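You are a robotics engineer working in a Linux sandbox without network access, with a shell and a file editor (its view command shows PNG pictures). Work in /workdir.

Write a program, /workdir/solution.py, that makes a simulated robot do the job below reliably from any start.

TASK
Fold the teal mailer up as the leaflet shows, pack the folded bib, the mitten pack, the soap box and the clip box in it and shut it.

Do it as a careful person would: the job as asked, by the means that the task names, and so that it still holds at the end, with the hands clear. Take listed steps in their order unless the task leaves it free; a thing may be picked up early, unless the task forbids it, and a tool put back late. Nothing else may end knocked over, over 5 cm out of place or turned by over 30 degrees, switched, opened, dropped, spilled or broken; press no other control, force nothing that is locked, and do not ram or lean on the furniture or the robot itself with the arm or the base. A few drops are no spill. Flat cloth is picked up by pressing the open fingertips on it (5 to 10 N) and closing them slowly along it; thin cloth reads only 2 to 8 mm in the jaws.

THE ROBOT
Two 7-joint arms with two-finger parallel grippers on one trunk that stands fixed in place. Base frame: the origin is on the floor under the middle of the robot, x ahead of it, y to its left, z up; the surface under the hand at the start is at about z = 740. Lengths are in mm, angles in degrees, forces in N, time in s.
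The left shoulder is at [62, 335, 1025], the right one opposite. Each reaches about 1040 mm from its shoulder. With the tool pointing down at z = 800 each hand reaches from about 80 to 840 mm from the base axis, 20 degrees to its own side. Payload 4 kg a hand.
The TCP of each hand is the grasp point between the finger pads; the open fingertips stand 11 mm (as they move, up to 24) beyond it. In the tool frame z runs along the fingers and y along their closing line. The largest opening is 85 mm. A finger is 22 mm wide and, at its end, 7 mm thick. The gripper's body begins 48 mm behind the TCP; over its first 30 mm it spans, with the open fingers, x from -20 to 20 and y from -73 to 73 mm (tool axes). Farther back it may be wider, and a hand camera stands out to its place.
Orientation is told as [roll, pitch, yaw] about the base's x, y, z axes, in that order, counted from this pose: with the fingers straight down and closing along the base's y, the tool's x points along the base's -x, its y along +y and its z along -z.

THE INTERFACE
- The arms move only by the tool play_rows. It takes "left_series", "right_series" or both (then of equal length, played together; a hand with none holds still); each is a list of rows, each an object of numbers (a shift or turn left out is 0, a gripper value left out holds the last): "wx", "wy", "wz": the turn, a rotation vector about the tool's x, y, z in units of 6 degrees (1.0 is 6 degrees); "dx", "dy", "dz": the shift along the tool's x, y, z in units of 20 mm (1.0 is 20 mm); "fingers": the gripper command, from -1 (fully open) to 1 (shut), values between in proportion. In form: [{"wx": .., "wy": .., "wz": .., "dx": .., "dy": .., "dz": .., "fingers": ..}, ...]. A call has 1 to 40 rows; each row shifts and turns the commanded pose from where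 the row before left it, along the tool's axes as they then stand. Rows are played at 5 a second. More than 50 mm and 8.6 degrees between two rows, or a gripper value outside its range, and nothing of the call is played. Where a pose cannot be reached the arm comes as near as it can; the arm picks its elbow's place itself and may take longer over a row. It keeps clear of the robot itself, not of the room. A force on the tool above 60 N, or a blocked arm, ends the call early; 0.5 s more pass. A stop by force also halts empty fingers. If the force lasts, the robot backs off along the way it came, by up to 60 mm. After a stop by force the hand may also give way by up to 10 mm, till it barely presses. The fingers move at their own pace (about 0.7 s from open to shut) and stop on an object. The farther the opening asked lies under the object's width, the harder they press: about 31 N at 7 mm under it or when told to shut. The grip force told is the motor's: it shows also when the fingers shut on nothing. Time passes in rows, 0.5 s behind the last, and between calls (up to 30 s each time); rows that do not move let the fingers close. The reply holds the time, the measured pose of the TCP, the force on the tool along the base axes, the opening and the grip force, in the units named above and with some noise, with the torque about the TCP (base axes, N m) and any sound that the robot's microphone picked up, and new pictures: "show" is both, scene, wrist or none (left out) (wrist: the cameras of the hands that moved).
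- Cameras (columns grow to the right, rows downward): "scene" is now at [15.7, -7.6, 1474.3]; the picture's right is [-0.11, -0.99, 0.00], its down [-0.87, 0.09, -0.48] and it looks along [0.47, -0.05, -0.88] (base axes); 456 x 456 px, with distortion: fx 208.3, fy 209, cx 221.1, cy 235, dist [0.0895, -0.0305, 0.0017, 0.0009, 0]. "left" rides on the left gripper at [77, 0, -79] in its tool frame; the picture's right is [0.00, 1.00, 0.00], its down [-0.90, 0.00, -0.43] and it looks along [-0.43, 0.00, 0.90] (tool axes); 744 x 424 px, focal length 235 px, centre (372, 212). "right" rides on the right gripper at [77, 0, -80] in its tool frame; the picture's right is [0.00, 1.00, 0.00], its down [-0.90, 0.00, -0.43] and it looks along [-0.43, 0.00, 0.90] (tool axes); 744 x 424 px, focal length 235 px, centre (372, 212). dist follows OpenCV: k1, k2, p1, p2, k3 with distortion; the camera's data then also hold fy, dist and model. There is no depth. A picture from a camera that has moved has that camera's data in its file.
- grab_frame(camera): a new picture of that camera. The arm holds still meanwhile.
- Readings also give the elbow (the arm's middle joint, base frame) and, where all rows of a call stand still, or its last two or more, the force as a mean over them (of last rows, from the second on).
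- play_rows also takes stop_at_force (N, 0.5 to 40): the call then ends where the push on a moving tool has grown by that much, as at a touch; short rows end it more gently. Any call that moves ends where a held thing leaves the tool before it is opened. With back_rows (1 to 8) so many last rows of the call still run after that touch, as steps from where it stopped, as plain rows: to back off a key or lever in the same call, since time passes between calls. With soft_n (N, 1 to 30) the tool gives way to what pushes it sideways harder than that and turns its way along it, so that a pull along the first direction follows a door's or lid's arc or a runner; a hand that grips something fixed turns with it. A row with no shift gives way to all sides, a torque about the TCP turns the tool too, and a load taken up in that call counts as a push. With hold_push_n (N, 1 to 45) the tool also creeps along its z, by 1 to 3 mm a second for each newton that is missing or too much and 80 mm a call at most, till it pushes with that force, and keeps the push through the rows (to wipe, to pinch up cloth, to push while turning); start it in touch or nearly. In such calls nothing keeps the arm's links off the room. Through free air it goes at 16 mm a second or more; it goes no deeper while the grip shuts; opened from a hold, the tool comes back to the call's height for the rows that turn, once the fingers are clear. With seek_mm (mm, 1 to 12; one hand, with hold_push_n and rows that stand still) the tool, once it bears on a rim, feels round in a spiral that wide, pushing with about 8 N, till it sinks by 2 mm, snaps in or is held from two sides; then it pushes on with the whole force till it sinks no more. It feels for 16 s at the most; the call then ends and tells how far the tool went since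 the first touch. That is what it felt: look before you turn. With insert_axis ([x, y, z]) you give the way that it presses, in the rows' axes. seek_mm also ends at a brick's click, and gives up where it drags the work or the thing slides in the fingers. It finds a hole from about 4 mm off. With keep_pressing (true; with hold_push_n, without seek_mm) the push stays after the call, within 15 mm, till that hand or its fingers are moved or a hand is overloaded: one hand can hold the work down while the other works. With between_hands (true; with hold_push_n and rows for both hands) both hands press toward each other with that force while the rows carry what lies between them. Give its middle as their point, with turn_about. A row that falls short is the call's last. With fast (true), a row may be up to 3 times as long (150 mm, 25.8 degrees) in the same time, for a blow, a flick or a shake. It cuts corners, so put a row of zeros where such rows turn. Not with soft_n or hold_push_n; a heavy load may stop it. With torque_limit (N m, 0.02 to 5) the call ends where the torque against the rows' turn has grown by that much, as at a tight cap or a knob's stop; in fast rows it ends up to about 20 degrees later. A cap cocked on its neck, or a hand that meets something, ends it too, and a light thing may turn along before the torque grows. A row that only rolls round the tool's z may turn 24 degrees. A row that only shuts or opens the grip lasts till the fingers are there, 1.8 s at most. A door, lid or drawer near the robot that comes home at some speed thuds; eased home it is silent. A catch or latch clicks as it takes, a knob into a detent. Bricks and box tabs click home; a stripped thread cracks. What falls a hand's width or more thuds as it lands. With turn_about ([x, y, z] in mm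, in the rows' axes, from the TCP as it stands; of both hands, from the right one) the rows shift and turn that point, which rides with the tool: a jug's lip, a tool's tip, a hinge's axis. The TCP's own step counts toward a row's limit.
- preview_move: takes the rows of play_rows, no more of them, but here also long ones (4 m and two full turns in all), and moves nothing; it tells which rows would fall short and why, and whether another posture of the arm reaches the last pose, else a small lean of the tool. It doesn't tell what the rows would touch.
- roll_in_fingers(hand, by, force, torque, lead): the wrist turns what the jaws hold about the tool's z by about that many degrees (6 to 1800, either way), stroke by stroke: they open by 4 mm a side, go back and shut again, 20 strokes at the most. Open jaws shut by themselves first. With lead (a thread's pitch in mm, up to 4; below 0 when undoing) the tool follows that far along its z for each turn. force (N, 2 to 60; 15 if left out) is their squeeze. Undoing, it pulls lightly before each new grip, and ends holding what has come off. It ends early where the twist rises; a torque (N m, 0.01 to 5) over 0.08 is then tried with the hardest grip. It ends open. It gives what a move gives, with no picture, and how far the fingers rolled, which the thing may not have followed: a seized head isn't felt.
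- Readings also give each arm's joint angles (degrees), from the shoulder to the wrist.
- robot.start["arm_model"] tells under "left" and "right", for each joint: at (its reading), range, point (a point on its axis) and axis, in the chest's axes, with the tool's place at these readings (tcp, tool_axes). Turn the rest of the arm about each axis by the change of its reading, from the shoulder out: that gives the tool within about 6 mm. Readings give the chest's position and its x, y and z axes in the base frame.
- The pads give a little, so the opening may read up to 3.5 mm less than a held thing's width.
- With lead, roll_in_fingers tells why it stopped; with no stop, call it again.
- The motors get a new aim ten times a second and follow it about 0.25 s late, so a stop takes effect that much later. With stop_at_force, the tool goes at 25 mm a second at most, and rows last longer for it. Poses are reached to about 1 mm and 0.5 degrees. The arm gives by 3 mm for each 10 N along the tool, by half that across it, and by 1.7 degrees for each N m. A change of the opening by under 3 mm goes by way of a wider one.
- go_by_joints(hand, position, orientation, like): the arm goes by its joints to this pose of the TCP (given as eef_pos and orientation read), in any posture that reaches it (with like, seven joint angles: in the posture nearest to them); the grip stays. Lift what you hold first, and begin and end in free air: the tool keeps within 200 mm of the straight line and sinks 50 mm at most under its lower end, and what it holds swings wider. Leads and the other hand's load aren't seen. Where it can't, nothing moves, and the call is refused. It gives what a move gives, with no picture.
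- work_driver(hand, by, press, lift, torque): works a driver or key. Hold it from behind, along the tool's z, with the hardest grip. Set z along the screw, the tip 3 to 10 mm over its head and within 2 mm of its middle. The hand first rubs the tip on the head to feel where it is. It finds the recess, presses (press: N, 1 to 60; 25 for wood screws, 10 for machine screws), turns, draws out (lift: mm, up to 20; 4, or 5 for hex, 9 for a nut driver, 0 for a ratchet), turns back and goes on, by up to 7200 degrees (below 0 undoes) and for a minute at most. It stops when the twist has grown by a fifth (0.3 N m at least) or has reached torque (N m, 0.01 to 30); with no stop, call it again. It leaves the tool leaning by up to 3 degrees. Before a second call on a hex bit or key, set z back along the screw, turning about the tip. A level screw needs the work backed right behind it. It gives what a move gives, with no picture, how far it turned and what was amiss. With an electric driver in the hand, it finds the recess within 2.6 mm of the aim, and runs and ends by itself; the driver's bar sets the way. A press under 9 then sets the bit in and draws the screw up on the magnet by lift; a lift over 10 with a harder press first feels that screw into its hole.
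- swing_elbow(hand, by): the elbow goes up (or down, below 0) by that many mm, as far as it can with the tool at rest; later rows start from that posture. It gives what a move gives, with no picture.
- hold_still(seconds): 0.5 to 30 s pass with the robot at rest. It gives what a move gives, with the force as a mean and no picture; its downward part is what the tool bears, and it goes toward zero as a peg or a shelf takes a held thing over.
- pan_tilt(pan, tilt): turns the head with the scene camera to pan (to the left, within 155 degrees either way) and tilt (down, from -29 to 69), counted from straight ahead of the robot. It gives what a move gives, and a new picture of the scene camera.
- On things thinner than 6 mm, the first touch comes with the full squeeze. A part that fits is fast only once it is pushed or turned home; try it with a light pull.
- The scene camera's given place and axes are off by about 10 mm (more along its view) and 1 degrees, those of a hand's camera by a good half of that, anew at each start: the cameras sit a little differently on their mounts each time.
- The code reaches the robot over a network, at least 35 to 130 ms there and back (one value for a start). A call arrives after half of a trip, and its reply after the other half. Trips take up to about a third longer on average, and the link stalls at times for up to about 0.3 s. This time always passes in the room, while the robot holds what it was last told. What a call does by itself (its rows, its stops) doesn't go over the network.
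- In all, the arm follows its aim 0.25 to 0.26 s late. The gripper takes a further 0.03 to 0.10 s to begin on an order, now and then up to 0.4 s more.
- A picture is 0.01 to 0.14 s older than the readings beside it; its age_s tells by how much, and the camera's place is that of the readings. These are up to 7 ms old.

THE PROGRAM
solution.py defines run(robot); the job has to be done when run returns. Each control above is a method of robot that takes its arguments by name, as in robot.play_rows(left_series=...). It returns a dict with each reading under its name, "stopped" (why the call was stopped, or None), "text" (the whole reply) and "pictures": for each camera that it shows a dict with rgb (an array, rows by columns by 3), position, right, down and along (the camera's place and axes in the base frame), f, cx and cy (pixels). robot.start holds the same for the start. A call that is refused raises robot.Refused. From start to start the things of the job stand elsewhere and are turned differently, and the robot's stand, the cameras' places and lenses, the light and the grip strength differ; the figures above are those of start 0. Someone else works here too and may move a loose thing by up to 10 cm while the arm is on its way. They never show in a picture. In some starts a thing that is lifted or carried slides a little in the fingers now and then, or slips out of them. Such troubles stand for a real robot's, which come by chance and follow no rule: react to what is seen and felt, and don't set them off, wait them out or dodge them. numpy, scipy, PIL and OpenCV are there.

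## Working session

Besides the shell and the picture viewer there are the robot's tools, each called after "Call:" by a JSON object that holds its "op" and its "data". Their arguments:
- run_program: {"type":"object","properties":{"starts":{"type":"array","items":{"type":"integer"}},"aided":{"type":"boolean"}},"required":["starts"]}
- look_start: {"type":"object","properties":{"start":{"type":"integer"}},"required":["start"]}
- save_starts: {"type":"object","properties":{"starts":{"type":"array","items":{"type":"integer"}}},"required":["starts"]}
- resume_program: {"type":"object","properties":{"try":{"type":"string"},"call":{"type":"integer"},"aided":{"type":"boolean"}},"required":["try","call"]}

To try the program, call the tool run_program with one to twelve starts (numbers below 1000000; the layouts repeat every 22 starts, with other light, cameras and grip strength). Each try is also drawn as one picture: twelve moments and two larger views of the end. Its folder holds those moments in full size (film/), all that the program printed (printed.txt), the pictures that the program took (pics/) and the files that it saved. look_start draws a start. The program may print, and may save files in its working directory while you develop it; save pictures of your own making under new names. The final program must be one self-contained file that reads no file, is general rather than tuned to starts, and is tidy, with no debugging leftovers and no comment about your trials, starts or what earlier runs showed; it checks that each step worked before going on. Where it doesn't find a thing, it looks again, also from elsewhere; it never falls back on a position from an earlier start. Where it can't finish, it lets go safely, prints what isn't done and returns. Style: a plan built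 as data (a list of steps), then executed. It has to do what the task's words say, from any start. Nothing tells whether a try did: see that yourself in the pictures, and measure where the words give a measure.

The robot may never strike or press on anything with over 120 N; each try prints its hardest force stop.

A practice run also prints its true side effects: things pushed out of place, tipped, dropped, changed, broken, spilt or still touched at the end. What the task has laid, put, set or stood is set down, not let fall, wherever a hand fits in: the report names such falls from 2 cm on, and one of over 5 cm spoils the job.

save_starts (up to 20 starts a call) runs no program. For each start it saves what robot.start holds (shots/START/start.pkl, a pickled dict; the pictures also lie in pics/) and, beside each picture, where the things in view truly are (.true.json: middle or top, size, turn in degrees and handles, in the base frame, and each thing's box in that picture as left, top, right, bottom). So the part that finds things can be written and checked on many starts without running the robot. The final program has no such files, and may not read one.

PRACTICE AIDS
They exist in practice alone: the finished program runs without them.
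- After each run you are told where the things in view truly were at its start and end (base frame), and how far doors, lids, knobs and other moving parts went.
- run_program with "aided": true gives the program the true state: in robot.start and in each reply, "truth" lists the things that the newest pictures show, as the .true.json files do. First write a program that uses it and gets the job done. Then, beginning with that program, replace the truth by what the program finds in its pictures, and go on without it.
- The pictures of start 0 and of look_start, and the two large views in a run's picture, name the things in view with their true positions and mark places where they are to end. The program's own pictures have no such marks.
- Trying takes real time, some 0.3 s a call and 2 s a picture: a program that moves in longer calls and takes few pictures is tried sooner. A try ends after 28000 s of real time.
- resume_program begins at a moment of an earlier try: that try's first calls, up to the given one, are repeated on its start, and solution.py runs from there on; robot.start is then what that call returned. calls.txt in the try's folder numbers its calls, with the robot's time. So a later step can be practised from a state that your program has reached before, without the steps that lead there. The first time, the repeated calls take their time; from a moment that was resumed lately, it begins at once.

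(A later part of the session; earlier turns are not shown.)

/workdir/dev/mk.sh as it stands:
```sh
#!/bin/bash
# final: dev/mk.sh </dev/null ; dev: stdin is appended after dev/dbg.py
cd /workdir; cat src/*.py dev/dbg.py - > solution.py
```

```bash
cd /workdir; R=runs/078_start25; grep -v " play \| go_b " $R/log.txt | cut -c1-150 | tail -n +7; grep "reach\|heard" $R/log.txt | cut -c1-200; tail -8 $R/log.txt | cut -c1-240
```

```text
   278 FIT True sup 0.95/340 [277.3 511.6   0.8] err[ 0.3 -0.4  0.8] t0 Li=1/0 (1.1s)
STEP 18 pack the folded bib call 277 real 236s
   282 GOOD folded bib [683.  571.8 179.9] 0.66 err[-6.  -0.2 -0.1]
   290 FIT True sup 0.77/156 [276.9 511.1   0.5] err[-0.1 -0.9  0.5] t0 Li=6/0 (1.3s)
   298 FIT True sup 0.95/267 [278.1 512.1   0.5] err[1.1 0.1 0.5] t0 Li=1/0 (1.9s)
   298 GOOD folded bib [250.8 517.5  91. ] 0.37 err[ 0.8 -1.5 -0. ]
   314 FIT True sup 0.90/363 [278.4 512.3   0.6] err[1.4 0.3 0.6] t0 Li=1/0 (1.5s)
   314 GOOD folded bib [217.5 516.1  88.9] 0.48 err[ 0.5 -3.9 -0.1]
STEP 19 pack the mitten pack call 319 real 333s
   323 GOOD mitten pack [419.  884.4 -35.2] 0.59 err[-3.  -3.6 -0.2]
   328 GOOD mitten pack [419.8 884.7 -35.1] 0.58 err[-2.2 -3.3 -0.1]
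   344 GOOD mitten pack [681.5 568.2 343.7] 0.61 err[-4.5  0.2  0.7]
   349 GOOD mitten pack [684.8 568.1 343.4] 0.66 err[-1.2  0.1  0.4]
   358 GOOD mitten pack [684.9 568.2 343. ] 0.65 err[-1.1  0.2  0. ]
   367 GOOD mitten pack [682.3 569.2 343.1] 0.65 err[-3.7  1.2  0.1]
   375 FIT True sup 0.78/155 [277.  511.7   0.5] err[-0.  -0.3  0.5] t0 Li=4/0 (0.8s)
   383 FIT True sup 0.95/268 [277.  511.9   0.7] err[-0.  -0.1  0.7] t0 Li=0/0 (1.8s)
   383 GOOD mitten pack [302.8 516.9  90.6] 0.45 err[-0.2 -0.1 -0.4]
   400 FIT True sup 0.92/216 [276.9 512.6   0.6] err[-1.1  0.6  0.6] t0 Li=0/0 (1.7s)
   400 GOOD mitten pack [339.2 518.5  93.9] 0.48 err[-0.8  0.5 -0.1]
STEP 20 pack the soap box call 405 real 498s
   408 GOOD soap box [693.  208.8 117.2] 0.30 err[ 0.   3.8 -0.8]
   416 FIT True sup 0.74/108 [278.  511.9   0.6] err[-0.  -0.1  0.6] t0 Li=3/0 (1.1s)
   424 FIT True sup 0.94/270 [277.7 512.4   0.7] err[-0.3  0.4  0.7] t0 Li=0/0 (1.8s)
   424 GOOD soap box [281.3 537.    2.5] 0.64 err[0.3 0.  1.5]
STEP 21 pack the clip box call 425 real 546s
   428 GOOD clip box [568.7 276.9 -39.6] 0.69 err[ 0.7 -1.1 -0.6]
   438 GOOD clip box [553.9 223.1 -44. ] 0.81 err[-0.1  0.1 -1. ]
   442 GOOD clip box [552.4 223.2 -42.8] 0.68 err[-1.6  0.2  0.2]
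   450 FIT True sup 0.74/163 [277.9 513.    0.4] err[-0.1  1.   0.4] t0 Li=0/0 (1.2s)
   458 FIT True sup 0.94/270 [277.6 512.    0.7] err[-0.4  0.   0.7] t0 Li=0/0 (2.1s)
   458 GOOD clip box [280.  492.5   0.8] 0.74 err[-0.  -0.5  0.8]
STEP 22 hold the front wall call 459 real 604s
STEP 23 fold the left wing in call 465 real 619s
   476 FIT True sup 0.93/315 [281.1 513.2   1.3] err[2.1 0.2 0.3] t0 Li=-1/-1 LW=94 (2.9s)
STEP 24 let go of the front wall call 475 real 674s
   482 FIT True sup 0.98/320 [279.7 512.3   0.6] err[ 0.7 -0.7 -0.4] t0 Li=-1/-1 LW=95/95 (1.6s)
STEP 25 hold the front wall call 481 real 688s
STEP 26 fold the right wing in call 488 real 701s
   499 FIT True sup 0.94/275 [277.6 513.4   0.3] err[-1.4 -0.6 -0.7] t0 Li=-0/-1 RW=95 LW=96/95 (2.4s)
STEP 27 bend the tuck flap call 498 real 760s
   510 FIT True sup 0.94/393 [278.1 513.3   0.5] err[-0.9 -0.7 -0.5] t0 Li=1/0 Tu=62 RW=95 LW=97/94 (3.3s)
STEP 28 let go of the front wall call 509 real 835s
   516 FIT True sup 0.95/505 [280.3 513.8   0.9] err[ 1.3 -0.2  0.9] t0 Li=2/0 Tu=62/63 RW=97/96 LW=95/94 (2.3s)
STEP 29 shut the lid call 515 real 853s
   523 FIT True sup 0.93/378 [278.6 513.2   0.4] err[-0.4 -0.8  0.4] t0 Li=2/0 Tu=63/63 RW=95 LW=95/94 (2.4s)
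TROUBLE the right hand cannot reach where it should go
238 995s play l tip[99.  -0.5 65.4] F[ 0.1 -1.   1.8] w0.0 j7 120 oF[ 0.9 -0.4  1.6] heard: click, click | stopped in row 16 (left hand): the force on the tool changed by as much as was asked; the com
267 1096s play r tip[100.3  -0.2  65.3] F[ 0.3 -1.   2.1] w0.0 j7 -157 oF[0.3 0.  0.6] heard: click, click | stopped in row 12 (right hand): the force on the tool changed by as much as was asked; the 
527 1934s play r tip[ 35.8 -30.8  83.9] F[ 1.9 -3.8  3.9] w39.2 j7 -18 oF[ 3.1 -1.5 19.3] right hand out of reach, approached as far as the arm can: row 14 (row 14: joint 4 at its end (1 is at the sho
TROUBLE the right hand cannot reach where it should go
521 1908s play l tip[105.    0.5  63.8] F[ 5.5 -4.6 21.2] w85.8 j7 -128 oF[ 0.1 -0.8 -0.8] 
522 1910s go_b r tip[169.3  37.1 290.1] F[-0.6 -0.9  0.4] w85.2 j7 165 oF[ 5.5 -4.1 20.9] 
   523 FIT True sup 0.93/378 [278.6 513.2   0.4] err[-0.4 -0.8  0.4] t0 Li=2/0 Tu=63/63 RW=95 LW=95/94 (2.4s)
524 1918s go_b r tip[ 34.7  19.9 289.6] F[ 0.5 -0.5  0.2] w85.2 j7 71 oF[ 4.7 -2.9 20.2] 
525 1919s play r tip[ 35.1  19.9 218.3] F[ 0.4 -0.4  0.3] w85.2 j7 68 oF[ 3.1 -3.1 20. ] 
526 1928s play r tip[ 35.5 -25.3 113.5] F[-0.5 -0.9  1.8] w47.4 j7 57 oF[ 3.1 -2.3 18.5] 
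527 1934s play r tip[ 35.8 -30.8  83.9] F[ 1.9 -3.8  3.9] w39.2 j7 -18 oF[ 3.1 -1.5 19.3] right hand out of reach, approached as far as the arm can: row 14 (row 14: joint 4 at its end (1 is at the shoulder); short by 5.0 mm and 2.0 degrees)
TROUBLE the right hand cannot reach where it should go
```

```bash
cd /workdir; grep -ho "hand out of reach.*" runs/*/log.txt | sed 's/[0-9.]\+/N/g' | cut -c1-150 | sort | uniq -c | sort -rn | head; awk '/^345/,/^376/' runs/078_start25/log.txt | cut -c1-200; awk '/^428/,/^443/' runs/078_start25/log.txt | cut -c1-200
```

```text
      5 hand out of reach, approached as far as the arm can: row N (row N: joint N at its end (N is at the shoulder); short by N mm and N degrees)
345 1346s play r tip[305.  -29.3  85.9] F[-0.2  0.6  0.5] w85.1 j7 82 oF[0.7 0.1 0.1] 
346 1348s play r tip[305.  -29.5 149.2] F[ 0.5  0.3 -0.1] w85.1 j7 87 oF[-0.4 -0.6  0.2] 
347 1349s go_b r tip[303.3 -30.3 149.9] F[-0.1 -0.3  0.2] w85.1 j7 74 oF[ 0.1  0.  -0.4] 
348 1352s play r tip[388.5  56.3  83.4] F[0.  0.5 0.1] w85.1 j7 81 oF[0.2 0.4 0.1] 
   349 GOOD mitten pack [684.8 568.1 343.4] 0.66 err[-1.2  0.1  0.4]
350 1353s play r tip[402.   53.2  37.6] F[ 0.   0.8 -0.1] w60.5 j7 81 oF[-0.1 -0.3  0.7] 
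351 1355s play r tip[408.2  51.8  11.2] F[-0.  -0.1  0.8] w60.5 j7 80 oF[-0.3  0.1 -0.4] stopped in row 6 (right hand): the force on the tool changed by as much as was asked; the commanded pose now li
352 1357s play r tip[399.8  55.3  55.8] F[ 0.9 -0.6  0. ] w60.5 j7 82 oF[ 0.   0.  -0.3] 
353 1359s play r tip[302.4 -29.1  79.9] F[-0.2 -0.4  0.4] w60.5 j7 70 oF[ 0.7 -0.9  0.2] 
354 1360s play r tip[301.8 -28.5 151.4] F[-0.8  0.   0.5] w60.5 j7 74 oF[ 1.  -0.2  1.1] 
355 1361s play r tip[301.3 -29.2 150.2] F[-0.6  0.   0. ] w85.1 j7 74 oF[ 0.1 -0.1  0.2] 
356 1362s go_b r tip[303.1 -30.2 150.4] F[-0.4  0.2  0.3] w85.1 j7 74 oF[0.5 0.5 1. ] 
357 1365s play r tip[393.8  55.7  84.4] F[ 0.9 -1.1 -0.1] w85.1 j7 82 oF[ 0.7 -0.3  0.2] 
   358 GOOD mitten pack [684.9 568.2 343. ] 0.65 err[-1.1  0.2  0. ]
359 1366s play r tip[401.6  55.5  35.6] F[0.  0.4 1.4] w68.5 j7 80 oF[0.3 0.3 0.5] 
360 1368s play r tip[406.6  52.2  13.9] F[ 0.2 -0.6  0.3] w68.5 j7 80 oF[-0.2 -0.6 -0.1] stopped in row 6 (right hand): the force on the tool changed by as much as was asked; the commanded pose now li
361 1370s play r tip[398.6  55.6  58.6] F[-0.4 -0.2  0.4] w68.5 j7 81 oF[ 0.  -0.5 -0.1] 
362 1372s play r tip[305.1 -30.3  81.8] F[0.7 0.6 0.7] w68.5 j7 70 oF[1.  0.  0.4] 
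363 1373s play r tip[305.4 -28.8 150.3] F[-0.3  0.3 -0.5] w68.5 j7 74 oF[ 0.3  0.  -0.4] 
364 1374s play r tip[305.1 -29.  150.3] F[-0.5  0.3  0.4] w85.3 j7 74 oF[-0.1 -0.2 -0.6] 
365 1375s go_b r tip[302.8 -30.1 149.9] F[-0.2 -0.3  0.5] w85.3 j7 74 oF[ 0.6 -0.6 -0.1] 
366 1378s play r tip[393.7  55.2  84. ] F[ 0.1 -0.3 -0.3] w85.3 j7 81 oF[ 0.4  0.2 -0.7] 
   367 GOOD mitten pack [682.3 569.2 343.1] 0.65 err[-3.7  1.2  0.1]
368 1379s play r tip[397.7  52.5  35.7] F[0.  0.  0.3] w75.8 j7 79 oF[-0.9 -1.1  0.1] 
369 1381s play r tip[405.6  54.4   5.9] F[-0.7 -0.5  2.2] w75.8 j7 79 oF[-0.7  0.3  0.2] 
370 1382s play r tip[405.6  54.4   5.3] F[ 0.2 -0.1 -0.5] w42.0 j7 80 oF[-1.1 -1.3 -0.3] 
371 1383s play r tip[405.8  54.4   5.6] F[-0.3  0.1  0.5] w42.0 j7 80 oF[ 0.2 -0.1 -0.8] 
372 1385s play r tip[399.1  59.2  49.2] F[ 0.5 -0.3 -0.6] w42.0 j7 81 oF[-0.3 -0.1  0.7] 
373 1387s play r tip[304.3 -29.5  49.1] F[-0.1  0.1  0.6] w42.0 j7 66 oF[-1.2 -0.5  0. ] 
374 1394s play r tip[305.7 -30.  101.2] F[-0.3  0.9 -0.8] w42.0 j7 -119 oF[ 0.3 -0.7  0.5] 
   375 FIT True sup 0.78/155 [277.  511.7   0.5] err[-0.  -0.3  0.5] t0 Li=4/0 (0.8s)
376 1398s play r tip[27.2  2.5 52.8] F[-0.6  0.7 -0.2] w42.0 j7 -152 oF[ 0.5 -0.2  0. ] 
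```

```bash
cd /workdir; ls; wc -l src/*; cat src/b_hands.py
```

```text
dev
keep
pics
runs
shots
solution.py
src
start0
  129 src/a_model.py
  296 src/b_hands.py
  329 src/c_vision.py
  155 src/d_paths.py
  738 src/e_steps.py
   48 src/f_plan.py
 1695 total
# ---------------------------------------------------------------- the arms

HANDS = ('left', 'right')
TOOL_AT_REST = np.diag([-1.0, 1.0, -1.0])
TABLE_AXES = rotation((0, 0, 1), -90)
MIRROR = np.diag([-1.0, 1.0, 1.0])
WRIST = 309
SHORTEST_REACH, LONGEST_REACH = 258, 712
LARGEST_BEND = 114

# A waypoint: the middle between the fingertips, the tool's axes, the opening, and mm to a row. None keeps a value.
To = namedtuple('To', 'tip turn width pace', defaults=(None, None, None, 30))
WAIT = To()


def other(hand):
    return HANDS[hand == 'left']


def finger_reach(width):
    """How far the fingertips stand beyond the TCP at this opening."""
    return np.sqrt(57.5 ** 2 - (37 - (85.4 - width) / 2) ** 2) - 33


def lean(toward, tilt, camera):
    """Tool axes: fingers down with the camera toward one bearing, then the hand leant toward another."""
    x = np.array([cos(camera), sin(camera), 0])
    upright = np.column_stack([x, np.cross([0, 0, -1], x), [0, 0, -1]])
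    return rotation((-sin(toward), cos(toward), 0), tilt) @ upright


def upright(camera):
    return lean(0, 0, camera)


class Arm:
    """Kinematics of one arm, used to pick its postures."""
    EASY = np.array([10, 45, -30, 80, 20, 70, 0.0])

    def __init__(self, model, chest):
        self.at, self.range = np.array(model['at']), np.array(model['range'])
        self.points, self.axes = np.array(model['point']) + chest, np.array(model['axis'])
        self.shoulder, self.tcp = self.points[1], np.array(model['tcp']) + chest
        self.turn = Rotation.from_matrix(np.array(model['tool_axes']).T).as_matrix()

    def _miss(self, joints, position, turn):
        """The tool's error at these joint angles, and its Jacobian."""
        bend, shift, points, axes = np.eye(3), np.zeros(3), [], []
        for point, axis, angle in zip(self.points, self.axes, joints - self.at):
            points.append(bend @ point + shift)
            axes.append(bend @ axis)
            step = rotation(axis, angle)
            bend, shift = bend @ step, shift + bend @ (point - step @ point)
        tcp = bend @ self.tcp + shift
        error = np.r_[(position - tcp) / 300, Rotation.from_matrix(turn @ (bend @ self.turn).T).as_rotvec()]
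        return error, np.vstack([np.cross(axes, tcp - np.array(points)).T / 300, np.array(axes).T])

    def posture(self, position, turn):
        """Joint angles for a pose, and how awkward they are (over 100: the pose is out of reach)."""
        found = []
        for roll in (0, -120, 120):
            joints = np.r_[self.EASY[:6], roll]
            for _ in range(60):
                error, jacobian = self._miss(joints, position, turn)
                if abs(error).max() < 1e-4:
                    break
                step = jacobian.T @ np.linalg.solve(jacobian @ jacobian.T + 1e-3 * np.eye(6), error)
                step *= min(1, 0.3 / max(abs(step).max(), 1e-9))
                joints = np.clip(joints + np.degrees(step), *self.range.T)
            cost = 1e4 * np.linalg.norm(error) + max(0, abs(joints[6]) - 160) + 0.05 * abs(joints[2] + 30)
            found.append((joints, cost))
        return min(found, key=lambda pair: pair[1])


class Body:
    """The robot, told and read in the table frame."""

    def __init__(self, robot):
        self.robot, self.reading = robot, robot.start
        self.origin = np.array([0, 0, 740.0])
        chest = np.array(self.reading['chest position'])
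        self.arms = {hand: Arm(self.reading['arm_model'][hand], chest) for hand in HANDS}
        self.aim = {hand: self.measured(hand) for hand in HANDS}
        self.opening = {hand: 85.0 for hand in HANDS}

    def call(self, control, **arguments):
        try:
            self.reading = {**self.reading, 'stopped': None, **getattr(self.robot, control)(**arguments)}
        except self.robot.Refused as refusal:
            raise Trouble(f'{control} was refused: {refusal}') from None
        return self.reading

    def measured(self, hand):
        """The TCP's position and the tool's axes in the base frame."""
        turn = Rotation.from_euler('xyz', self.reading[hand + '_orientation'], degrees=True).as_matrix()
        return np.array(self.reading[hand + '_eef_pos'], float), turn @ TOOL_AT_REST

    def width(self, hand):
        return max(0.0, self.reading[hand + '_width'])

    def force(self, hand):
        return np.array(self.reading[hand + '_wrist_force']) @ TABLE_AXES

    def pose(self, hand):
        """The fingertips' middle and the tool's axes."""
        position, turn = self.measured(hand)
        tip = position + turn[:, 2] * finger_reach(self.width(hand))
        return (tip - self.origin) @ TABLE_AXES, TABLE_AXES.T @ turn

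    def _tcp(self, tip, turn, width):
        turn = TABLE_AXES @ turn
        return self.origin + TABLE_AXES @ tip - turn[:, 2] * finger_reach(width), turn

    def _stations(self, hand, way):
        """One TCP pose and opening for each row along the waypoints."""
        position, turn = self.aim[hand]
        width = self.opening[hand]
        tip = (position + turn[:, 2] * finger_reach(width) - self.origin) @ TABLE_AXES
        turn, stations = TABLE_AXES.T @ turn, []
        for to in way:
            shift = np.zeros(3) if to.tip is None else np.asarray(to.tip, float) - tip
            swing = np.zeros(3) if to.turn is None else Rotation.from_matrix(turn.T @ to.turn).as_rotvec()
            spread = 0 if to.width is None else to.width - width
            count = int(np.ceil(max(1, np.linalg.norm(shift) / to.pace - 1e-6,
                                    np.degrees(np.linalg.norm(swing)) / 8, abs(spread) / 25)))
            for _ in range(count):
                tip, width = tip + shift / count, width + spread / count
                turn = turn @ Rotation.from_rotvec(swing / count).as_matrix()
                stations.append((*self._tcp(tip, turn, width), width))
        return stations

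    def _rows(self, hand, stations):
        (position, turn), width, rows = self.aim[hand], self.opening[hand], []
        for next_position, next_turn, next_width in stations:
            shift = (next_position - position) @ turn / 20
            swing = Rotation.from_matrix(turn.T @ next_turn).as_rotvec(degrees=True) / 6
            rows.append(dict(zip(('dx', 'dy', 'dz', 'wx', 'wy', 'wz'), map(float, np.r_[shift, swing]))))
            if abs(next_width - width) > 1e-6:
                rows[-1]['fingers'] = float(np.clip(1 - 2 * next_width / 85, -1, 1))
            position, turn, width = next_position, next_turn, next_width
        return rows

    def go(self, hand, way, **options):
        """Moves a hand along waypoints. Tells whether a stop_at_force ended the move."""
        stations = self._stations(hand, way)
        while stations:
            batch = stations[:40]
            reply = self.call('play_rows', **{hand + '_series': self._rows(hand, batch)}, **options)
            stop = re.search(r'stopped in row (\d+)', reply['text']) if reply['stopped'] else None
            done = min(int(stop.group(1)), len(batch)) if stop else len(batch)
            self.aim[hand], self.opening[hand] = batch[done - 1][:2], batch[done - 1][2]
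            if stop:
                position, turn = self.measured(hand)
                done = np.argmin([np.linalg.norm(p - position) + 150 * np.linalg.norm(t - turn)
                                  for p, t, _ in batch[:done]])
            stations = stations[done:]
            if reply['stopped'] or 'hold_push_n' in options:
                self.aim[hand] = self.measured(hand)
            if reply['stopped'] and 'as much as was asked' in reply['text']:
                return True
            if reply['stopped'] and 'left the tool' not in reply['text']:
                raise Trouble(f'the {hand} hand was stopped: {reply["stopped"]}')
            if 'out of reach' in reply['text']:
                miss = np.linalg.norm(self.measured(hand)[0] - self.aim[hand][0])
                self.aim[hand] = self.measured(hand)
                if miss > 25:
                    raise Trouble(f'the {hand} hand cannot reach where it should go')
        if np.linalg.norm(self.measured(hand)[0] - self.aim[hand][0]) > 2 + np.linalg.norm(self.force(hand)) / 1.2:
            self.aim[hand] = self.measured(hand)
        return False

    def posture(self, hand, tip, turn, width):
        return self.arms[hand].posture(*self._tcp(np.asarray(tip, float), turn, width))

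    def stretch(self, hand, to):
        """The way from the shoulder to the wrist, with the hand at a waypoint."""
        position, turn = self._tcp(np.asarray(to.tip, float), to.turn, to.width or 0)
        return (position - WRIST * turn[:, 2] - self.arms[hand].shoulder) @ TABLE_AXES

    def drawn_in(self, hand, tip, turn):
        """The nearest point at the same height that the fingertips reach with ease."""
        *level, height = self.stretch(hand, To(tip, turn, self.opening[hand]))
        for reach in LONGEST_REACH - np.arange(0, 161, 20):
            share = np.sqrt(max(0, reach ** 2 - height ** 2)) / np.linalg.norm(level)
            point = tip - max(0, 1 - share) * np.r_[level, 0]
            if abs(self.posture(hand, point, turn, self.opening[hand])[0][5]) < LARGEST_BEND:
                break
        return point

    def reaches(self, hand, tips, turn, width):
        """Whether the hand can go through these points with its axes kept, and some play to spare."""
        rolls = []
        for tip in tips[::-1]:
            if np.linalg.norm(self.stretch(hand, To(tip, turn, width))) > LONGEST_REACH:
                return False
            joints, cost = self.posture(hand, tip, turn, width)
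            rolls.append(joints[6])
            if cost > 10 or np.ptp(rolls) > 120:
                return False
        return True

    def glide(self, hand, tip, turn):
        """Waypoints of a straight move that rolls the wrist the way round that its range allows."""
        (start, axes), arm = self.pose(hand), self.arms[hand]
        roll = self.posture(hand, tip, turn, self.opening[hand])[0][6] - self.reading[hand + '_joint angles'][6]
        roll *= arm.axes[6] @ arm.turn[:, 2]
        swing = Rotation.from_matrix(axes.T @ turn @ rotation((0, 0, 1), -roll)).as_rotvec()
        return [To(start + share * (tip - start),
                   axes @ Rotation.from_rotvec(share * swing).as_matrix() @ rotation((0, 0, 1), share * roll), pace=20)
                for share in (0.25, 0.5, 0.75, 1)]

    def jump(self, hand, tip, turn):
        """Goes through free air by the joints, into the posture that suits the pose."""
        joints, _ = self.posture(hand, tip, turn, self.opening[hand])
        position, turn = self._tcp(np.asarray(tip, float), turn, self.opening[hand])
        orientation = Rotation.from_matrix(turn @ TOOL_AT_REST).as_euler('xyz', degrees=True)
        self.call('go_by_joints', hand=hand, position=position.tolist(), orientation=orientation.tolist(),
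                  like=joints.tolist())
        self.aim[hand] = self.measured(hand)
        if self.reading['stopped']:
            raise Trouble(f'the {hand} hand was stopped: {self.reading["stopped"]}')

    def dwell(self, seconds):
        for _ in range(int(np.ceil(seconds / 30))):
            self.call('hold_still', seconds=seconds / np.ceil(seconds / 30))


class Tool:
    """One hand at work in the frame of a thing, mirrored or not."""

    def __init__(self, body, hand, place=(0, 0, 0), mirrored=False):
        self.body, self.hand, self.place = body, hand, np.array(place, float)
        self.flip = MIRROR if mirrored else np.eye(3)
        self.axes = rotation((0, 0, 1), place[2]) @ self.flip
        self.unflip = np.diag([1.0, -1.0 if mirrored else 1.0, 1.0])

    def put(self, to):
        """A waypoint in the table frame."""
        return to._replace(tip=None if to.tip is None else laid(self.place, self.flip @ np.asarray(to.tip, float)),
                           turn=None if to.turn is None else self.axes @ to.turn @ self.unflip)

    @property
    def tip(self):
        return self.flip @ seen_from(self.place, self.body.pose(self.hand)[0])

    @property
    def width(self):
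        return self.body.width(self.hand)

    @property
    def force(self):
        return self.body.force(self.hand) @ self.axes

    def go(self, *way, **options):
        return self.body.go(self.hand, [self.put(to) for to in way], **options)

    def stretch(self, to):
        return np.linalg.norm(self.body.stretch(self.hand, self.put(to)))

    def drift(self, tip):
        """Goes straight through free air to a point, or as near to it as is in reach."""
        tip = self.body.drawn_in(self.hand, self.put(To(tip)).tip, self.body.pose(self.hand)[1])
        self.body.go(self.hand, [To(tip)])

    def rise(self, height):
        if self.tip[2] < height - 2:
            self.drift([*self.tip[:2], height])

    def above(self, to, height):
        """The point over a waypoint, or the nearest in reach, and the waypoint's axes; in the table frame."""
        tip, turn, _, _ = self.put(to._replace(tip=[*to.tip[:2], max(height, to.tip[2])]))
        return self.body.drawn_in(self.hand, tip, turn), turn

    def fly(self, to, height):
        """Rises to a safe height and crosses to above a waypoint, taking on its axes and opening."""
        self.rise(height)
        if to.width is not None and abs(to.width - self.body.opening[self.hand]) > 1:
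            self.go(To(width=to.width))
        self.body.jump(self.hand, *self.above(to, height))

    def touch(self, tip, force):
        """Creeps toward a point till the push has grown by this force; tells whether it has."""
        return self.go(To(tip, pace=2), stop_at_force=force)

    def press(self, force, *way, keep=False):
        """Presses straight down with this force, while it moves along the waypoints."""
        down = self.body.pose(self.hand)[1].T @ [0, 0, -1.0]
        self.go(*(way or [WAIT] * 6), hold_push_n=force, insert_axis=down.tolist(), keep_pressing=keep)

    def grip(self, width=0):
        """Shuts the fingers on a thing of about this width; gives the width that they find."""
        self.go(To(width=width))
        self.body.call('play_rows', **{self.hand + '_series': [{'fingers': 1.0}, {'dx': 0.0}, {'dx': 0.0}]})
        return self.width
```

```bash
cd /workdir; cat src/f_plan.py; cat dev/sub.py; cat dev/go.sh
```

```text
# ---------------------------------------------------------------- the plan

PLAN = [
    ('find the mailer and the goods', Job.survey),
    ('set aside goods that lie in the way', Job.clear_way),
    ('slide the blank to the table edge', Job.slide_blank),
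    ('calibrate the hand cameras', Job.calibrate),
    ('crease the front and back walls', Job.crease_walls),
    ('stand the back and front walls up', Job.stand_walls),
    ('fold the left back ear in', Job.bend, 'left', 'back ear'),
    ('fold the left front ear in', Job.bend, 'left', 'front ear'),
    ('pass the front wall to the left hand', Job.hand_over, 'left'),
    ('fold the right back ear in', Job.bend, 'right', 'back ear'),
    ('fold the right front ear in', Job.bend, 'right', 'front ear'),
    ('raise the right side wall', Job.raise_side, 'right'),
    ('pass the front wall to the right hand', Job.hand_over, 'right'),
    ('raise the left side wall', Job.raise_side, 'left'),
    ('roll the left side wall in', Job.roll_side, 'left'),
    ('pass the front wall to the left hand', Job.hand_over, 'left'),
    ('roll the right side wall in', Job.roll_side, 'right'),
    ('let go of the front wall', Job.let_go, 'left'),
    *((f'pack the {name}', Job.pack, name) for name in SLOTS),
    ('hold the front wall', Job.hold_front, 'right', 55),
    ('fold the left wing in', Job.bend, 'left', 'wing'),
    ('let go of the front wall', Job.let_go, 'right'),
    ('hold the front wall', Job.hold_front, 'left', 60),
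    ('fold the right wing in', Job.bend, 'right', 'wing'),
    ('bend the tuck flap', Job.bend_tuck),
    ('let go of the front wall', Job.let_go, 'left'),
    ('shut the lid', Job.shut_lid),
]


def run(robot):
    job = Job(robot)
    for index, (what, step, *arguments) in enumerate(PLAN):
        try:
            step(job, *arguments)
        except (Trouble, ValueError) as trouble:
            print(f'Could not {what}: {trouble}.')
            print('Not done:', '; '.join(entry[0] for entry in PLAN[index:]))
            break
    else:
        print('The mailer is folded, packed and shut.')
    try:
        job.clear_hands()
    except Trouble as trouble:
        print(f'Could not take the hands clear: {trouble}.')
def sub(f,a,b,n=1):
    s=open(f).read(); assert s.count(a)>=1,(f,a); open(f,'w').write(s.replace(a,b) if n==0 else s.replace(a,b,n))
def between(f,a,b,new):
    s=open(f).read(); i=s.index(a); j=s.index(b,i+1); open(f,'w').write(s[:i]+new+s[j:])
A,B,V,D,E,F=['/workdir/src/'+n+'.py' for n in 'a_model b_hands c_vision d_paths e_steps f_plan'.split()]
#!/bin/bash
# dev/go.sh [LAST] | dev/go.sh RUN STEP [LAST]  (prints the call to resume from)
cd /workdir
if [ $# -le 1 ]; then echo "def run(robot): dev_run(robot, ${1:-None})" | dev/mk.sh
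else d=$(ls -d runs/$1* | head -1); f=$(printf "%s/s%02d.pkl" $d $2)
python - <<P | dev/mk.sh
import base64,zlib
print("def run(robot):\n    import base64,zlib\n    open('in.pkl','wb').write(zlib.decompress(base64.b64decode(%r)))\n    dev_run(robot, ${3:-None}, 'in.pkl')" % base64.b64encode(zlib.compress(open("$f",'rb').read())))
P
echo $d; grep "^STEP $2 " $d/log.txt; fi
python -c "
import runpy; runpy.run_path('solution.py')"
```

```bash
cd /workdir; sed -n 1,380p src/e_steps.py
```

```text
# ---------------------------------------------------------------- the steps

WORK_V = 510
SURVEY = [(230, 400, 400, 270), (230, 600, 380, 270)]
SURVEY_AGAIN = [(520, 200, 380, 240), (420, 480, 380, 240), (130, 640, 330, 200)]
LOOKOUTS = [(170, -40, 380, 270), (190, -90, 350, 215, 10)]
CALIBRATION = [(30, 40, 250, 180, 20), (130, 190, 300, 90, 10), (120, -60, 230, 270)]
OVERHEAD = (0, -70, 300, 270)
FROM_BEHIND = [(130, 170, 270, 90, 10), (170, 130, 260, 120)]
PARKED = To(np.array([310, 0, 290]), upright(180))
PIN_TILTS = (15, 10, 0, -10, -20)
CREASING_POSES = [('left', on_back_wall(PIN_TILTS[-1])), ('right', under_front_edge(0))]
STANDING_POSES = [('left', ON_SIDE_FLAP), ('right', OFF_FRONT_WALL)]
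FOLDING_POSES = list(product(HANDS, (push_wing(-25, {}), push_back_ear(-40, {'back': 90}), beside_good(9, 3))))
FINGER_ROOM = [np.array([(-u, near), (u, near), (u, far), (-u, far)])
               for u, near, far in ((275, -70, 10), (205, 0, 140))]
SIDE_PANELS = ('outer', 'top', 'inner', 'front ear', 'back ear')
SPRUNG_SIDE = (52, 40, 70)
LANE = 270
CELL = 4.0
TABLE_GRID = grid(np.arange(-840, 840, CELL), np.arange(100, 1000, CELL), 0)
SEEN = 0.21

# How a good goes in: the jaws close across it (0) or along it (90), with the hand at one of some leans and the
# fingertips so high on it. It is set down at a spot, so far over the floor as the fingers need to clear the goods
# beside it, and pushed on to its place, where the gripper would not fit.
Slot = namedtuple('Slot', 'jaws leans grip_z spot gap place')
SLOTS = {
    'folded bib': Slot(0, (10, 20), 6.5, (-26, 3), 0, (-59, 3)),
    'mitten pack': Slot(0, (10, 20), 6.5, (26, 3), 0, (60, 3)),
    'soap box': Slot(90, (18,), 8, (1, 27), 13.5, (1, 27)),
    'clip box': Slot(90, (0, 10), 8, (1, -20), 12, (1, -20)),
}
Grasp = namedtuple('Grasp', 'hand jaws lean span to')


def outline_of(name):
    return np.array([(-1, -1), (1, -1), (1, 1), (-1, 1)]) * GOODS[name][:2] / 2


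def corners(name, place):
    return laid(place, np.c_[outline_of(name), np.zeros(4)])


def agree(place, known):
    return np.hypot(*(place - known)[:2]) < 14 and abs(wrap(place[2] - known[2], 180)) < 10


def covered(shapes):
    """The cells of the table under some convex outlines, each at its place."""
    cells = np.zeros(TABLE_GRID.shape[:2], np.uint8)
    for place, outline in shapes:
        points = laid(place, np.c_[outline, np.zeros(len(outline))]) - TABLE_GRID[0, 0]
        cv2.fillConvexPoly(cells, np.round(points[:, :2] / CELL).astype(np.int32), 1)
    return cells > 0


def distance_to(cells):
    return cv2.distanceTransform((~cells).astype(np.uint8), cv2.DIST_L2, 5) * CELL


def hand_cloud(width):
    shares = np.linspace(0, 1, 9)[:, None, None, None]
    return np.concatenate([(part[:, None] * shares + part * (1 - shares)).reshape(-1, 3)
                           for part in gripper_parts(width)])


class Job:
    """What is known of the scene, and the steps that work on it."""

    def __init__(self, robot):
        self.body, self.card = Body(robot), Card()
        self.lenses = {hand: np.zeros(7) for hand in HANDS}
        self.place, self.angles, self.locked = np.zeros(3), {}, set()
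        self.edge = self.station = self.stand = self.home = self.bare = self.room = None
        self.goods, self.grips, self.carrier = {}, {}, None

    # ------------------------------------------------------------ looking

    def tool(self, hand, place=None):
        return Tool(self.body, hand, self.place if place is None else place, mirrored=hand == 'left')

    @property
    def headroom(self):
        return max(150, on_card('tuck', {'back': self.angles.get('back', 0)}, [0, 298, 0])[2] + 50)

    @property
    def bench(self):
        """The frame that the hands keep their ways in: the mailer's, or the station's while the blank lies flat."""
        return self.place if self.angles else self.station

    def view(self, hand, spot=None):
        if spot:
            self.tool(hand, (*self.place[:2], self.bench[2])).fly(camera_at(*spot), self.headroom)
        return View(self.body, hand, self.lenses)

    def park(self, hand):
        tool = self.tool(hand, self.bench)
        if np.linalg.norm(self.body.pose(hand)[0] - tool.above(PARKED, self.headroom)[0]) > 80:
            tool.fly(PARKED, self.headroom)

    def survey_views(self, spots):
        for spot in spots:
            for hand in HANDS:
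                self.tool(hand, (0, 0, 0)).fly(camera_at(*spot), max(230, self.headroom))
            yield from (self.view(hand) for hand in HANDS)

    def fitted(self, views, place, expected):
        """Takes over the mailer's place and angles from the views, if they bear them out."""
        angles = {**self.angles, **expected}
        free = [name for name in PANELS if name in angles and name not in self.locked]
        for name in free:
            if name in expected:
                low = min(self.angles.get(name, 0), angles[name] - 20) - 10
                angles[name] = self.card.scan(views, place, angles, name, low, angles[name] + 30)
            elif name in ('back', 'lid'):
                angles[name] = self.card.scan(views, place, angles, name, angles[name] - 20, angles[name] + 20)
        place, angles = self.card.fit(views, place, angles, free)
        support = self.card.support(views, place, angles)
        if len(support) < 60 or support.mean() < 0.6:
            return False
        self.place, self.angles = place, angles
        return True

    def inspect(self, hand, expected=None, spots=LOOKOUTS):
        """Looks at the mailer for its place and angles; `expected` has guesses for creases that were just bent."""
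        views, expected = [], expected or {}
        for spot in spots:
            views.append(self.view(hand, spot))
            if self.fitted(views, self.place, expected):
                return
            guess = self.card.search(views, self.place, {**self.angles, **expected}, 112, 32)
            if self.fitted(views, guess, expected):
                return
        raise Trouble('the mailer is not to be made out')

    def find_blank(self, views):
        middle = teal_middle(views)
        if middle is None:
            return False
        guesses = [self.card.search(views, np.r_[laid((*middle[:2], angle), [0, -70, 0])[:2], angle], {}, 32, 16)
                   for angle in range(0, 360, 30)]
        place = max(guesses, key=lambda guess: self.card.support(views, guess, {}).mean())
        self.place, _ = self.card.fit(views, place, {}, lenses=self.lenses, reaches=(8, 4, 2))
        self.edge = table_edge(views, self.place)
        return self.edge is not None and self.card.support(views, self.place, {}).mean() > 0.75

    def find_goods(self, views, names):
        """Notes where these goods lie; tells whether all were found."""
        middle = np.r_[laid(self.edge, [0, 290, 0])[:2], self.edge[2]]
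        found = {name: find_good(views, name, middle, (560, 268)) for name in names}
        self.goods.update({name: place for name, (place, score) in found.items() if score > SEEN})
        return all(score > SEEN for _, score in found.values())

    def survey(self):
        views = []
        for spots in (SURVEY, SURVEY_AGAIN):
            views += self.survey_views(spots)
            if self.find_blank(views) and self.find_goods(views, GOODS):
                self.bare = self.table_top(views)
                return
        raise Trouble('the mailer, the table edge or one of the goods is not to be found')

    def table_top(self, views):
        """The cells of the mailer's table that hold nothing but the mailer and the goods."""
        ours = covered([(self.place, panel.outline) for panel in PANELS.values()]
                       + [(place, outline_of(name)) for name, place in self.goods.items()])
        top = bare_table(views, TABLE_GRID) | (distance_to(ours) < 24)
        top &= seen_from(self.edge, TABLE_GRID)[..., 1] > 0
        labels = cv2.connectedComponents(cv2.medianBlur(top.astype(np.uint8), 3), connectivity=4)[1]
        return labels == np.median(labels[ours & top])

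    def calibrate(self):
        """Finds the hand cameras' errors from views of the flat blank from all sides."""
        self.inspect('right')
        views = []
        for hand in HANDS:
            self.park(other(hand))
            views += [self.view(hand, spot) for spot in LOOKOUTS[:1] + CALIBRATION]
        self.park('right')
        for _ in range(3):
            self.place, _ = self.card.fit(views, self.place, {}, lenses=self.lenses, reaches=(10, 6, 3, 2, 1.5))
            if self.card.support(views, self.place, {}).mean() > 0.85:
                return
        raise Trouble('the views of the blank do not agree')

    # ------------------------------------------------------------ bringing the blank to the table edge

    def by_edge(self, u, depth):
        """The place at this u that lies square to the table's edge and so far in from it."""
        along = (u - laid(self.edge, [0, depth, 0])[0]) / cos(self.edge[2])
        return np.r_[laid(self.edge, [along, depth, 0])[:2], self.edge[2]]

    def along_edge(self, depth, u):
        """Places at this depth all along the table's edge, the nearest to this u first."""
        return [self.by_edge(step, depth) for step in sorted(range(-400, 401, 20), key=lambda step: abs(step - u))]

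    def strain(self, place, poses):
        """By how much the worst of some poses of the hands lies outside the arms' easy range."""
        stretches = [self.tool(hand, place).stretch(to) for hand, to in poses]
        return max(0, max(stretches) - LONGEST_REACH, SHORTEST_REACH - min(stretches))

    def choose_places(self):
        """Places for creasing the walls, for standing them up and for the rest, with the fewest goods in the way.

        At a table that the robot faces they are straight ahead. At a turned one they are where both hands reach."""
        def easiest(places, poses):
            return sorted(places, key=lambda place: self.strain(place, poses))

        def places_for(station):
            depth = max(60, WORK_V + seen_from(self.edge, [0, 0, 0])[1])
            stand = easiest([self.by_edge(station[0], depth), *self.along_edge(50, station[0])], STANDING_POSES)[0]
            facing = [place * [1, 1, 0] for place in self.along_edge(88, stand[0])]
            return station, stand, easiest([stand, *facing], FOLDING_POSES)[0]

        stations = easiest(self.along_edge(83, 0) + self.along_edge(50, self.place[0]), CREASING_POSES)[:5]
        return min(map(places_for, stations), key=lambda places: len(self.in_the_way(self.room_left(*places))))

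    def room_left(self, station, stand, home):
        """For each cell of the table, how far it is from all that the blank and the fingers will sweep."""
        swing = wrap(self.place[2] - station[2])
        stops = [station + [*(self.place - station)[:2], swing], station + [0, 0, swing], station, stand, home]
        return distance_to(covered([(place, panel.outline) for first, last in zip(stops, stops[1:])
                                    for place in np.linspace(first, last, 16) for panel in PANELS.values()]
                                   + list(product((stand, home), FINGER_ROOM))))

    def in_the_way(self, room):
        return [name for name, place in self.goods.items() if (room[covered([(place, outline_of(name))])] < 10).any()]

    def clear_way(self):
        """Picks the places to work at, and sets goods aside that the work there would touch."""
        self.station, self.stand, self.home = self.choose_places()
        self.room = self.room_left(self.station, self.stand, self.home)
        for _ in range(8):
            names = self.in_the_way(self.room)
            if not names:
                return
            self.set_aside(names[0])
        raise Trouble('goods are still in the way')

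    def slide_blank(self):
        """Shifts and turns the blank, stroke by stroke, till its front wall overhangs the table's edge."""
        for _ in range(26):
            swing, shift = wrap(self.station[2] - self.place[2]), (self.station - self.place)[:2]
            off = abs(seen_from(self.station, [*self.place[:2], 0])[:2]) / [12, 5]
            if off.max() > (1 if abs(swing) < 3 else 4):
                self.stroke(0, np.r_[shift * min(1, 140 / np.linalg.norm(shift)), 0])
            elif abs(swing) >= 3:
                self.stroke(-132 * np.sign(swing), np.r_[0, 0, swing / np.ceil(abs(swing) / 24)])
            else:
                return
        raise Trouble('the blank does not come to the table edge')

    def stroke(self, u, change):
        """Drags the blank under the open fingertips, set down at this u. They slip, so they go farther than it."""
        first, last = (laid(place, [u, 0, CARD]) for place in (self.place, self.place + change))
        hand = HANDS[int(first[0] + last[0] > 0)]
        bearing = 270 + self.station[2]
        if u:
            easy = 165 if hand == 'right' else 15
            bearing = easy + wrap(self.place[2] + change[2] / 2 - easy, 180)
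        slip = (last - first) * (0.19 + 1.5 / np.linalg.norm(last - first))
        start = To(first - slip, upright(bearing - 0.75 * change[2]), 85)
        self.park(other(hand))
        tool = Tool(self.body, hand)
        tool.fly(start, self.headroom)
        self.body.origin[2] += (self.bear_on(tool, start, 10) - CARD) / 2
        tool.press(10, To([*(last + slip)[:2], tool.tip[2]], upright(bearing + 0.75 * change[2]), pace=6), WAIT, WAIT)
        tool.rise(230)
        self.place = self.place + change
        self.inspect(hand, spots=[None, *LOOKOUTS])

    @staticmethod
    def bear_on(tool, spot, force, keep=False):
        """Comes down on a spot and presses there. Gives the height of the touch."""
        tool.go(moved(spot, 0, 0, 14))
        if not tool.touch(moved(spot, 0, 0, -10).tip, 6):
            raise Trouble('the fingertips met nothing')
        height = tool.tip[2]
        tool.press(force, keep=keep)
        return height

    def pin(self, hand, spot, force):
        tool = self.tool(hand)
        tool.fly(moved(spot, 60, 0, 0), self.headroom)
        tool.go(moved(spot, 0, 0, 50))
        self.bear_on(tool, spot, force, keep=True)

    def unpin(self, hand):
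        tool = self.tool(hand)
        tool.go(To(tool.tip + [0, 0, 15], pace=5))
        tool.drift(tool.tip + [60, 0, 75])

    # ------------------------------------------------------------ folding

    def crease_walls(self):
        """With the back wall pinned, tips the base up by the front wall; lays it down again with that wall upright."""
        tilt = min(PIN_TILTS, key=lambda tilt: self.strain(self.station, [('left', on_back_wall(tilt))]))
        top, slack = 85 + tilt, 0.46 * (85 + tilt)
        right = self.seize_front_edge(tilt)
        right.go(*(on_front_wall(angle, angle) for angle in sweep(60, top, 6)))
        right.go(*(on_front_wall(angle, max(angle, ramp(angle, [slack, top], [90, min(top, 90)])))
                   for angle in sweep(top, slack, 6)))
        self.unpin('left')
        self.tool('left').drift([300, 60, 200])
        right.go(*(on_front_wall(angle, 90) for angle in sweep(slack, 6, 6)))
        self.place = self.stand
        right = self.tool('right')
        right.go(on_front_wall(6, 90)._replace(pace=8), on_front_wall(0, 90)._replace(pace=6),
                 *(on_front_wall(0, angle) for angle in [*sweep(90, 115, 6), *sweep(115, 62, 6)]))
        self.pin('left', ON_SIDE_FLAP, 22)
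        right.go(To(width=40), WAIT, WAIT, OFF_FRONT_WALL)
        self.inspect('right', {'back': 0.36 * top, 'front': 57})
        if self.angles['back'] < 0.24 * top or self.angles['front'] < 42:
            raise Trouble('the front and back walls have not taken their creases')

    def seize_front_edge(self, tilt):
        for _ in range(3):
            self.slide_blank()
            pinned = self.place
            self.pin('left', on_back_wall(tilt), 18)
            self.inspect('right')
            right = self.tool('right')
            if np.hypot(*(self.place - pinned)[:2]) < 6:
                start = under_front_edge(0)
                right.fly(moved(start, 0, -15, 60), self.headroom)
                right.go(moved(start, 0, -15, 60)._replace(pace=30), moved(start, 0, -8, 0),
                         *map(under_front_edge, sweep(0, 58, 4)), under_front_edge(59, 22, 25),
                         on_front_wall(60, 60)._replace(width=4))
                if 2 < right.grip() < 6:
                    return right
                right.go(To(width=50), WAIT, moved(under_front_edge(58), 0, -60, 40))
            self.unpin('left')
            self.inspect('right', {'back': 0})
        raise Trouble('the front wall is not to be seized')

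    def bend(self, hand, crease):
        name, bend = crease if crease in PANELS else f'{hand} {crease}', BENDS[crease]
        for extra in (0, 4, 8):
            tool, angles = self.tool(hand), self.angles
            first, over = min(angles.get(name, 0), bend.first), bend.over + extra
            entry = [moved(bend.path(first, angles), *offset) for offset in bend.entry]
            tool.fly(entry[0], self.headroom)
            tool.drift(entry[0].tip)
            tool.go(*entry[1:], *(bend.path(angle, angles) for angle in sweep(first, over, 5)))
            self.body.dwell(bend.seconds * (1 + extra / 4))
            tool.go(*(bend.path(angle, angles)._replace(pace=30) for angle in sweep(over, bend.leave, 6)),
                    moved(bend.path(bend.leave, angles), *bend.exit))
            self.inspect(hand, {name: bend.rest})
            if self.angles[name] >= bend.least:
                return
        raise Trouble(f'the {name} crease springs back')

    def stand_walls(self):
        """Stands the back wall up, and leaves the right hand holding the front wall."""
        self.bend('right', 'back')
        self.angles.update({'left back ear': -22, 'right back ear': -22})
        self.hold_front('right', 75)
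        self.unpin('left')
        self.carry_home('right')

    def hold_front(self, hand, u):
        """Grips the front wall and holds it upright."""
        for _ in range(3):
            tool, angle = self.tool(hand), min(self.angles['front'], 90)
            width = ramp(angle, [45, 85], [62, 34])
            start = moved(astride_front_wall(angle, u, width), 0, -15, 0)._replace(pace=20)
            tool.fly(start, self.headroom)
            tool.go(moved(start, 0, 0, 50)._replace(pace=30), start)
            if angle < 85:
                tool.go(*(astride_front_wall(step, u, 40) for step in sweep(angle, 90, 7)),
                        astride_front_wall(90, u, 20), WAIT)
            held = astride_front_wall(90, u, CARD)
            tool.go(held)
            if 1.5 < tool.grip() < 5:
                self.grips[hand], self.angles['front'] = tool.put(held), 90
                if self.locked and len(self.grips) == 1:
                    self.carry_home(hand)
                return
            tool.go(To(width=36), WAIT, WAIT)
```

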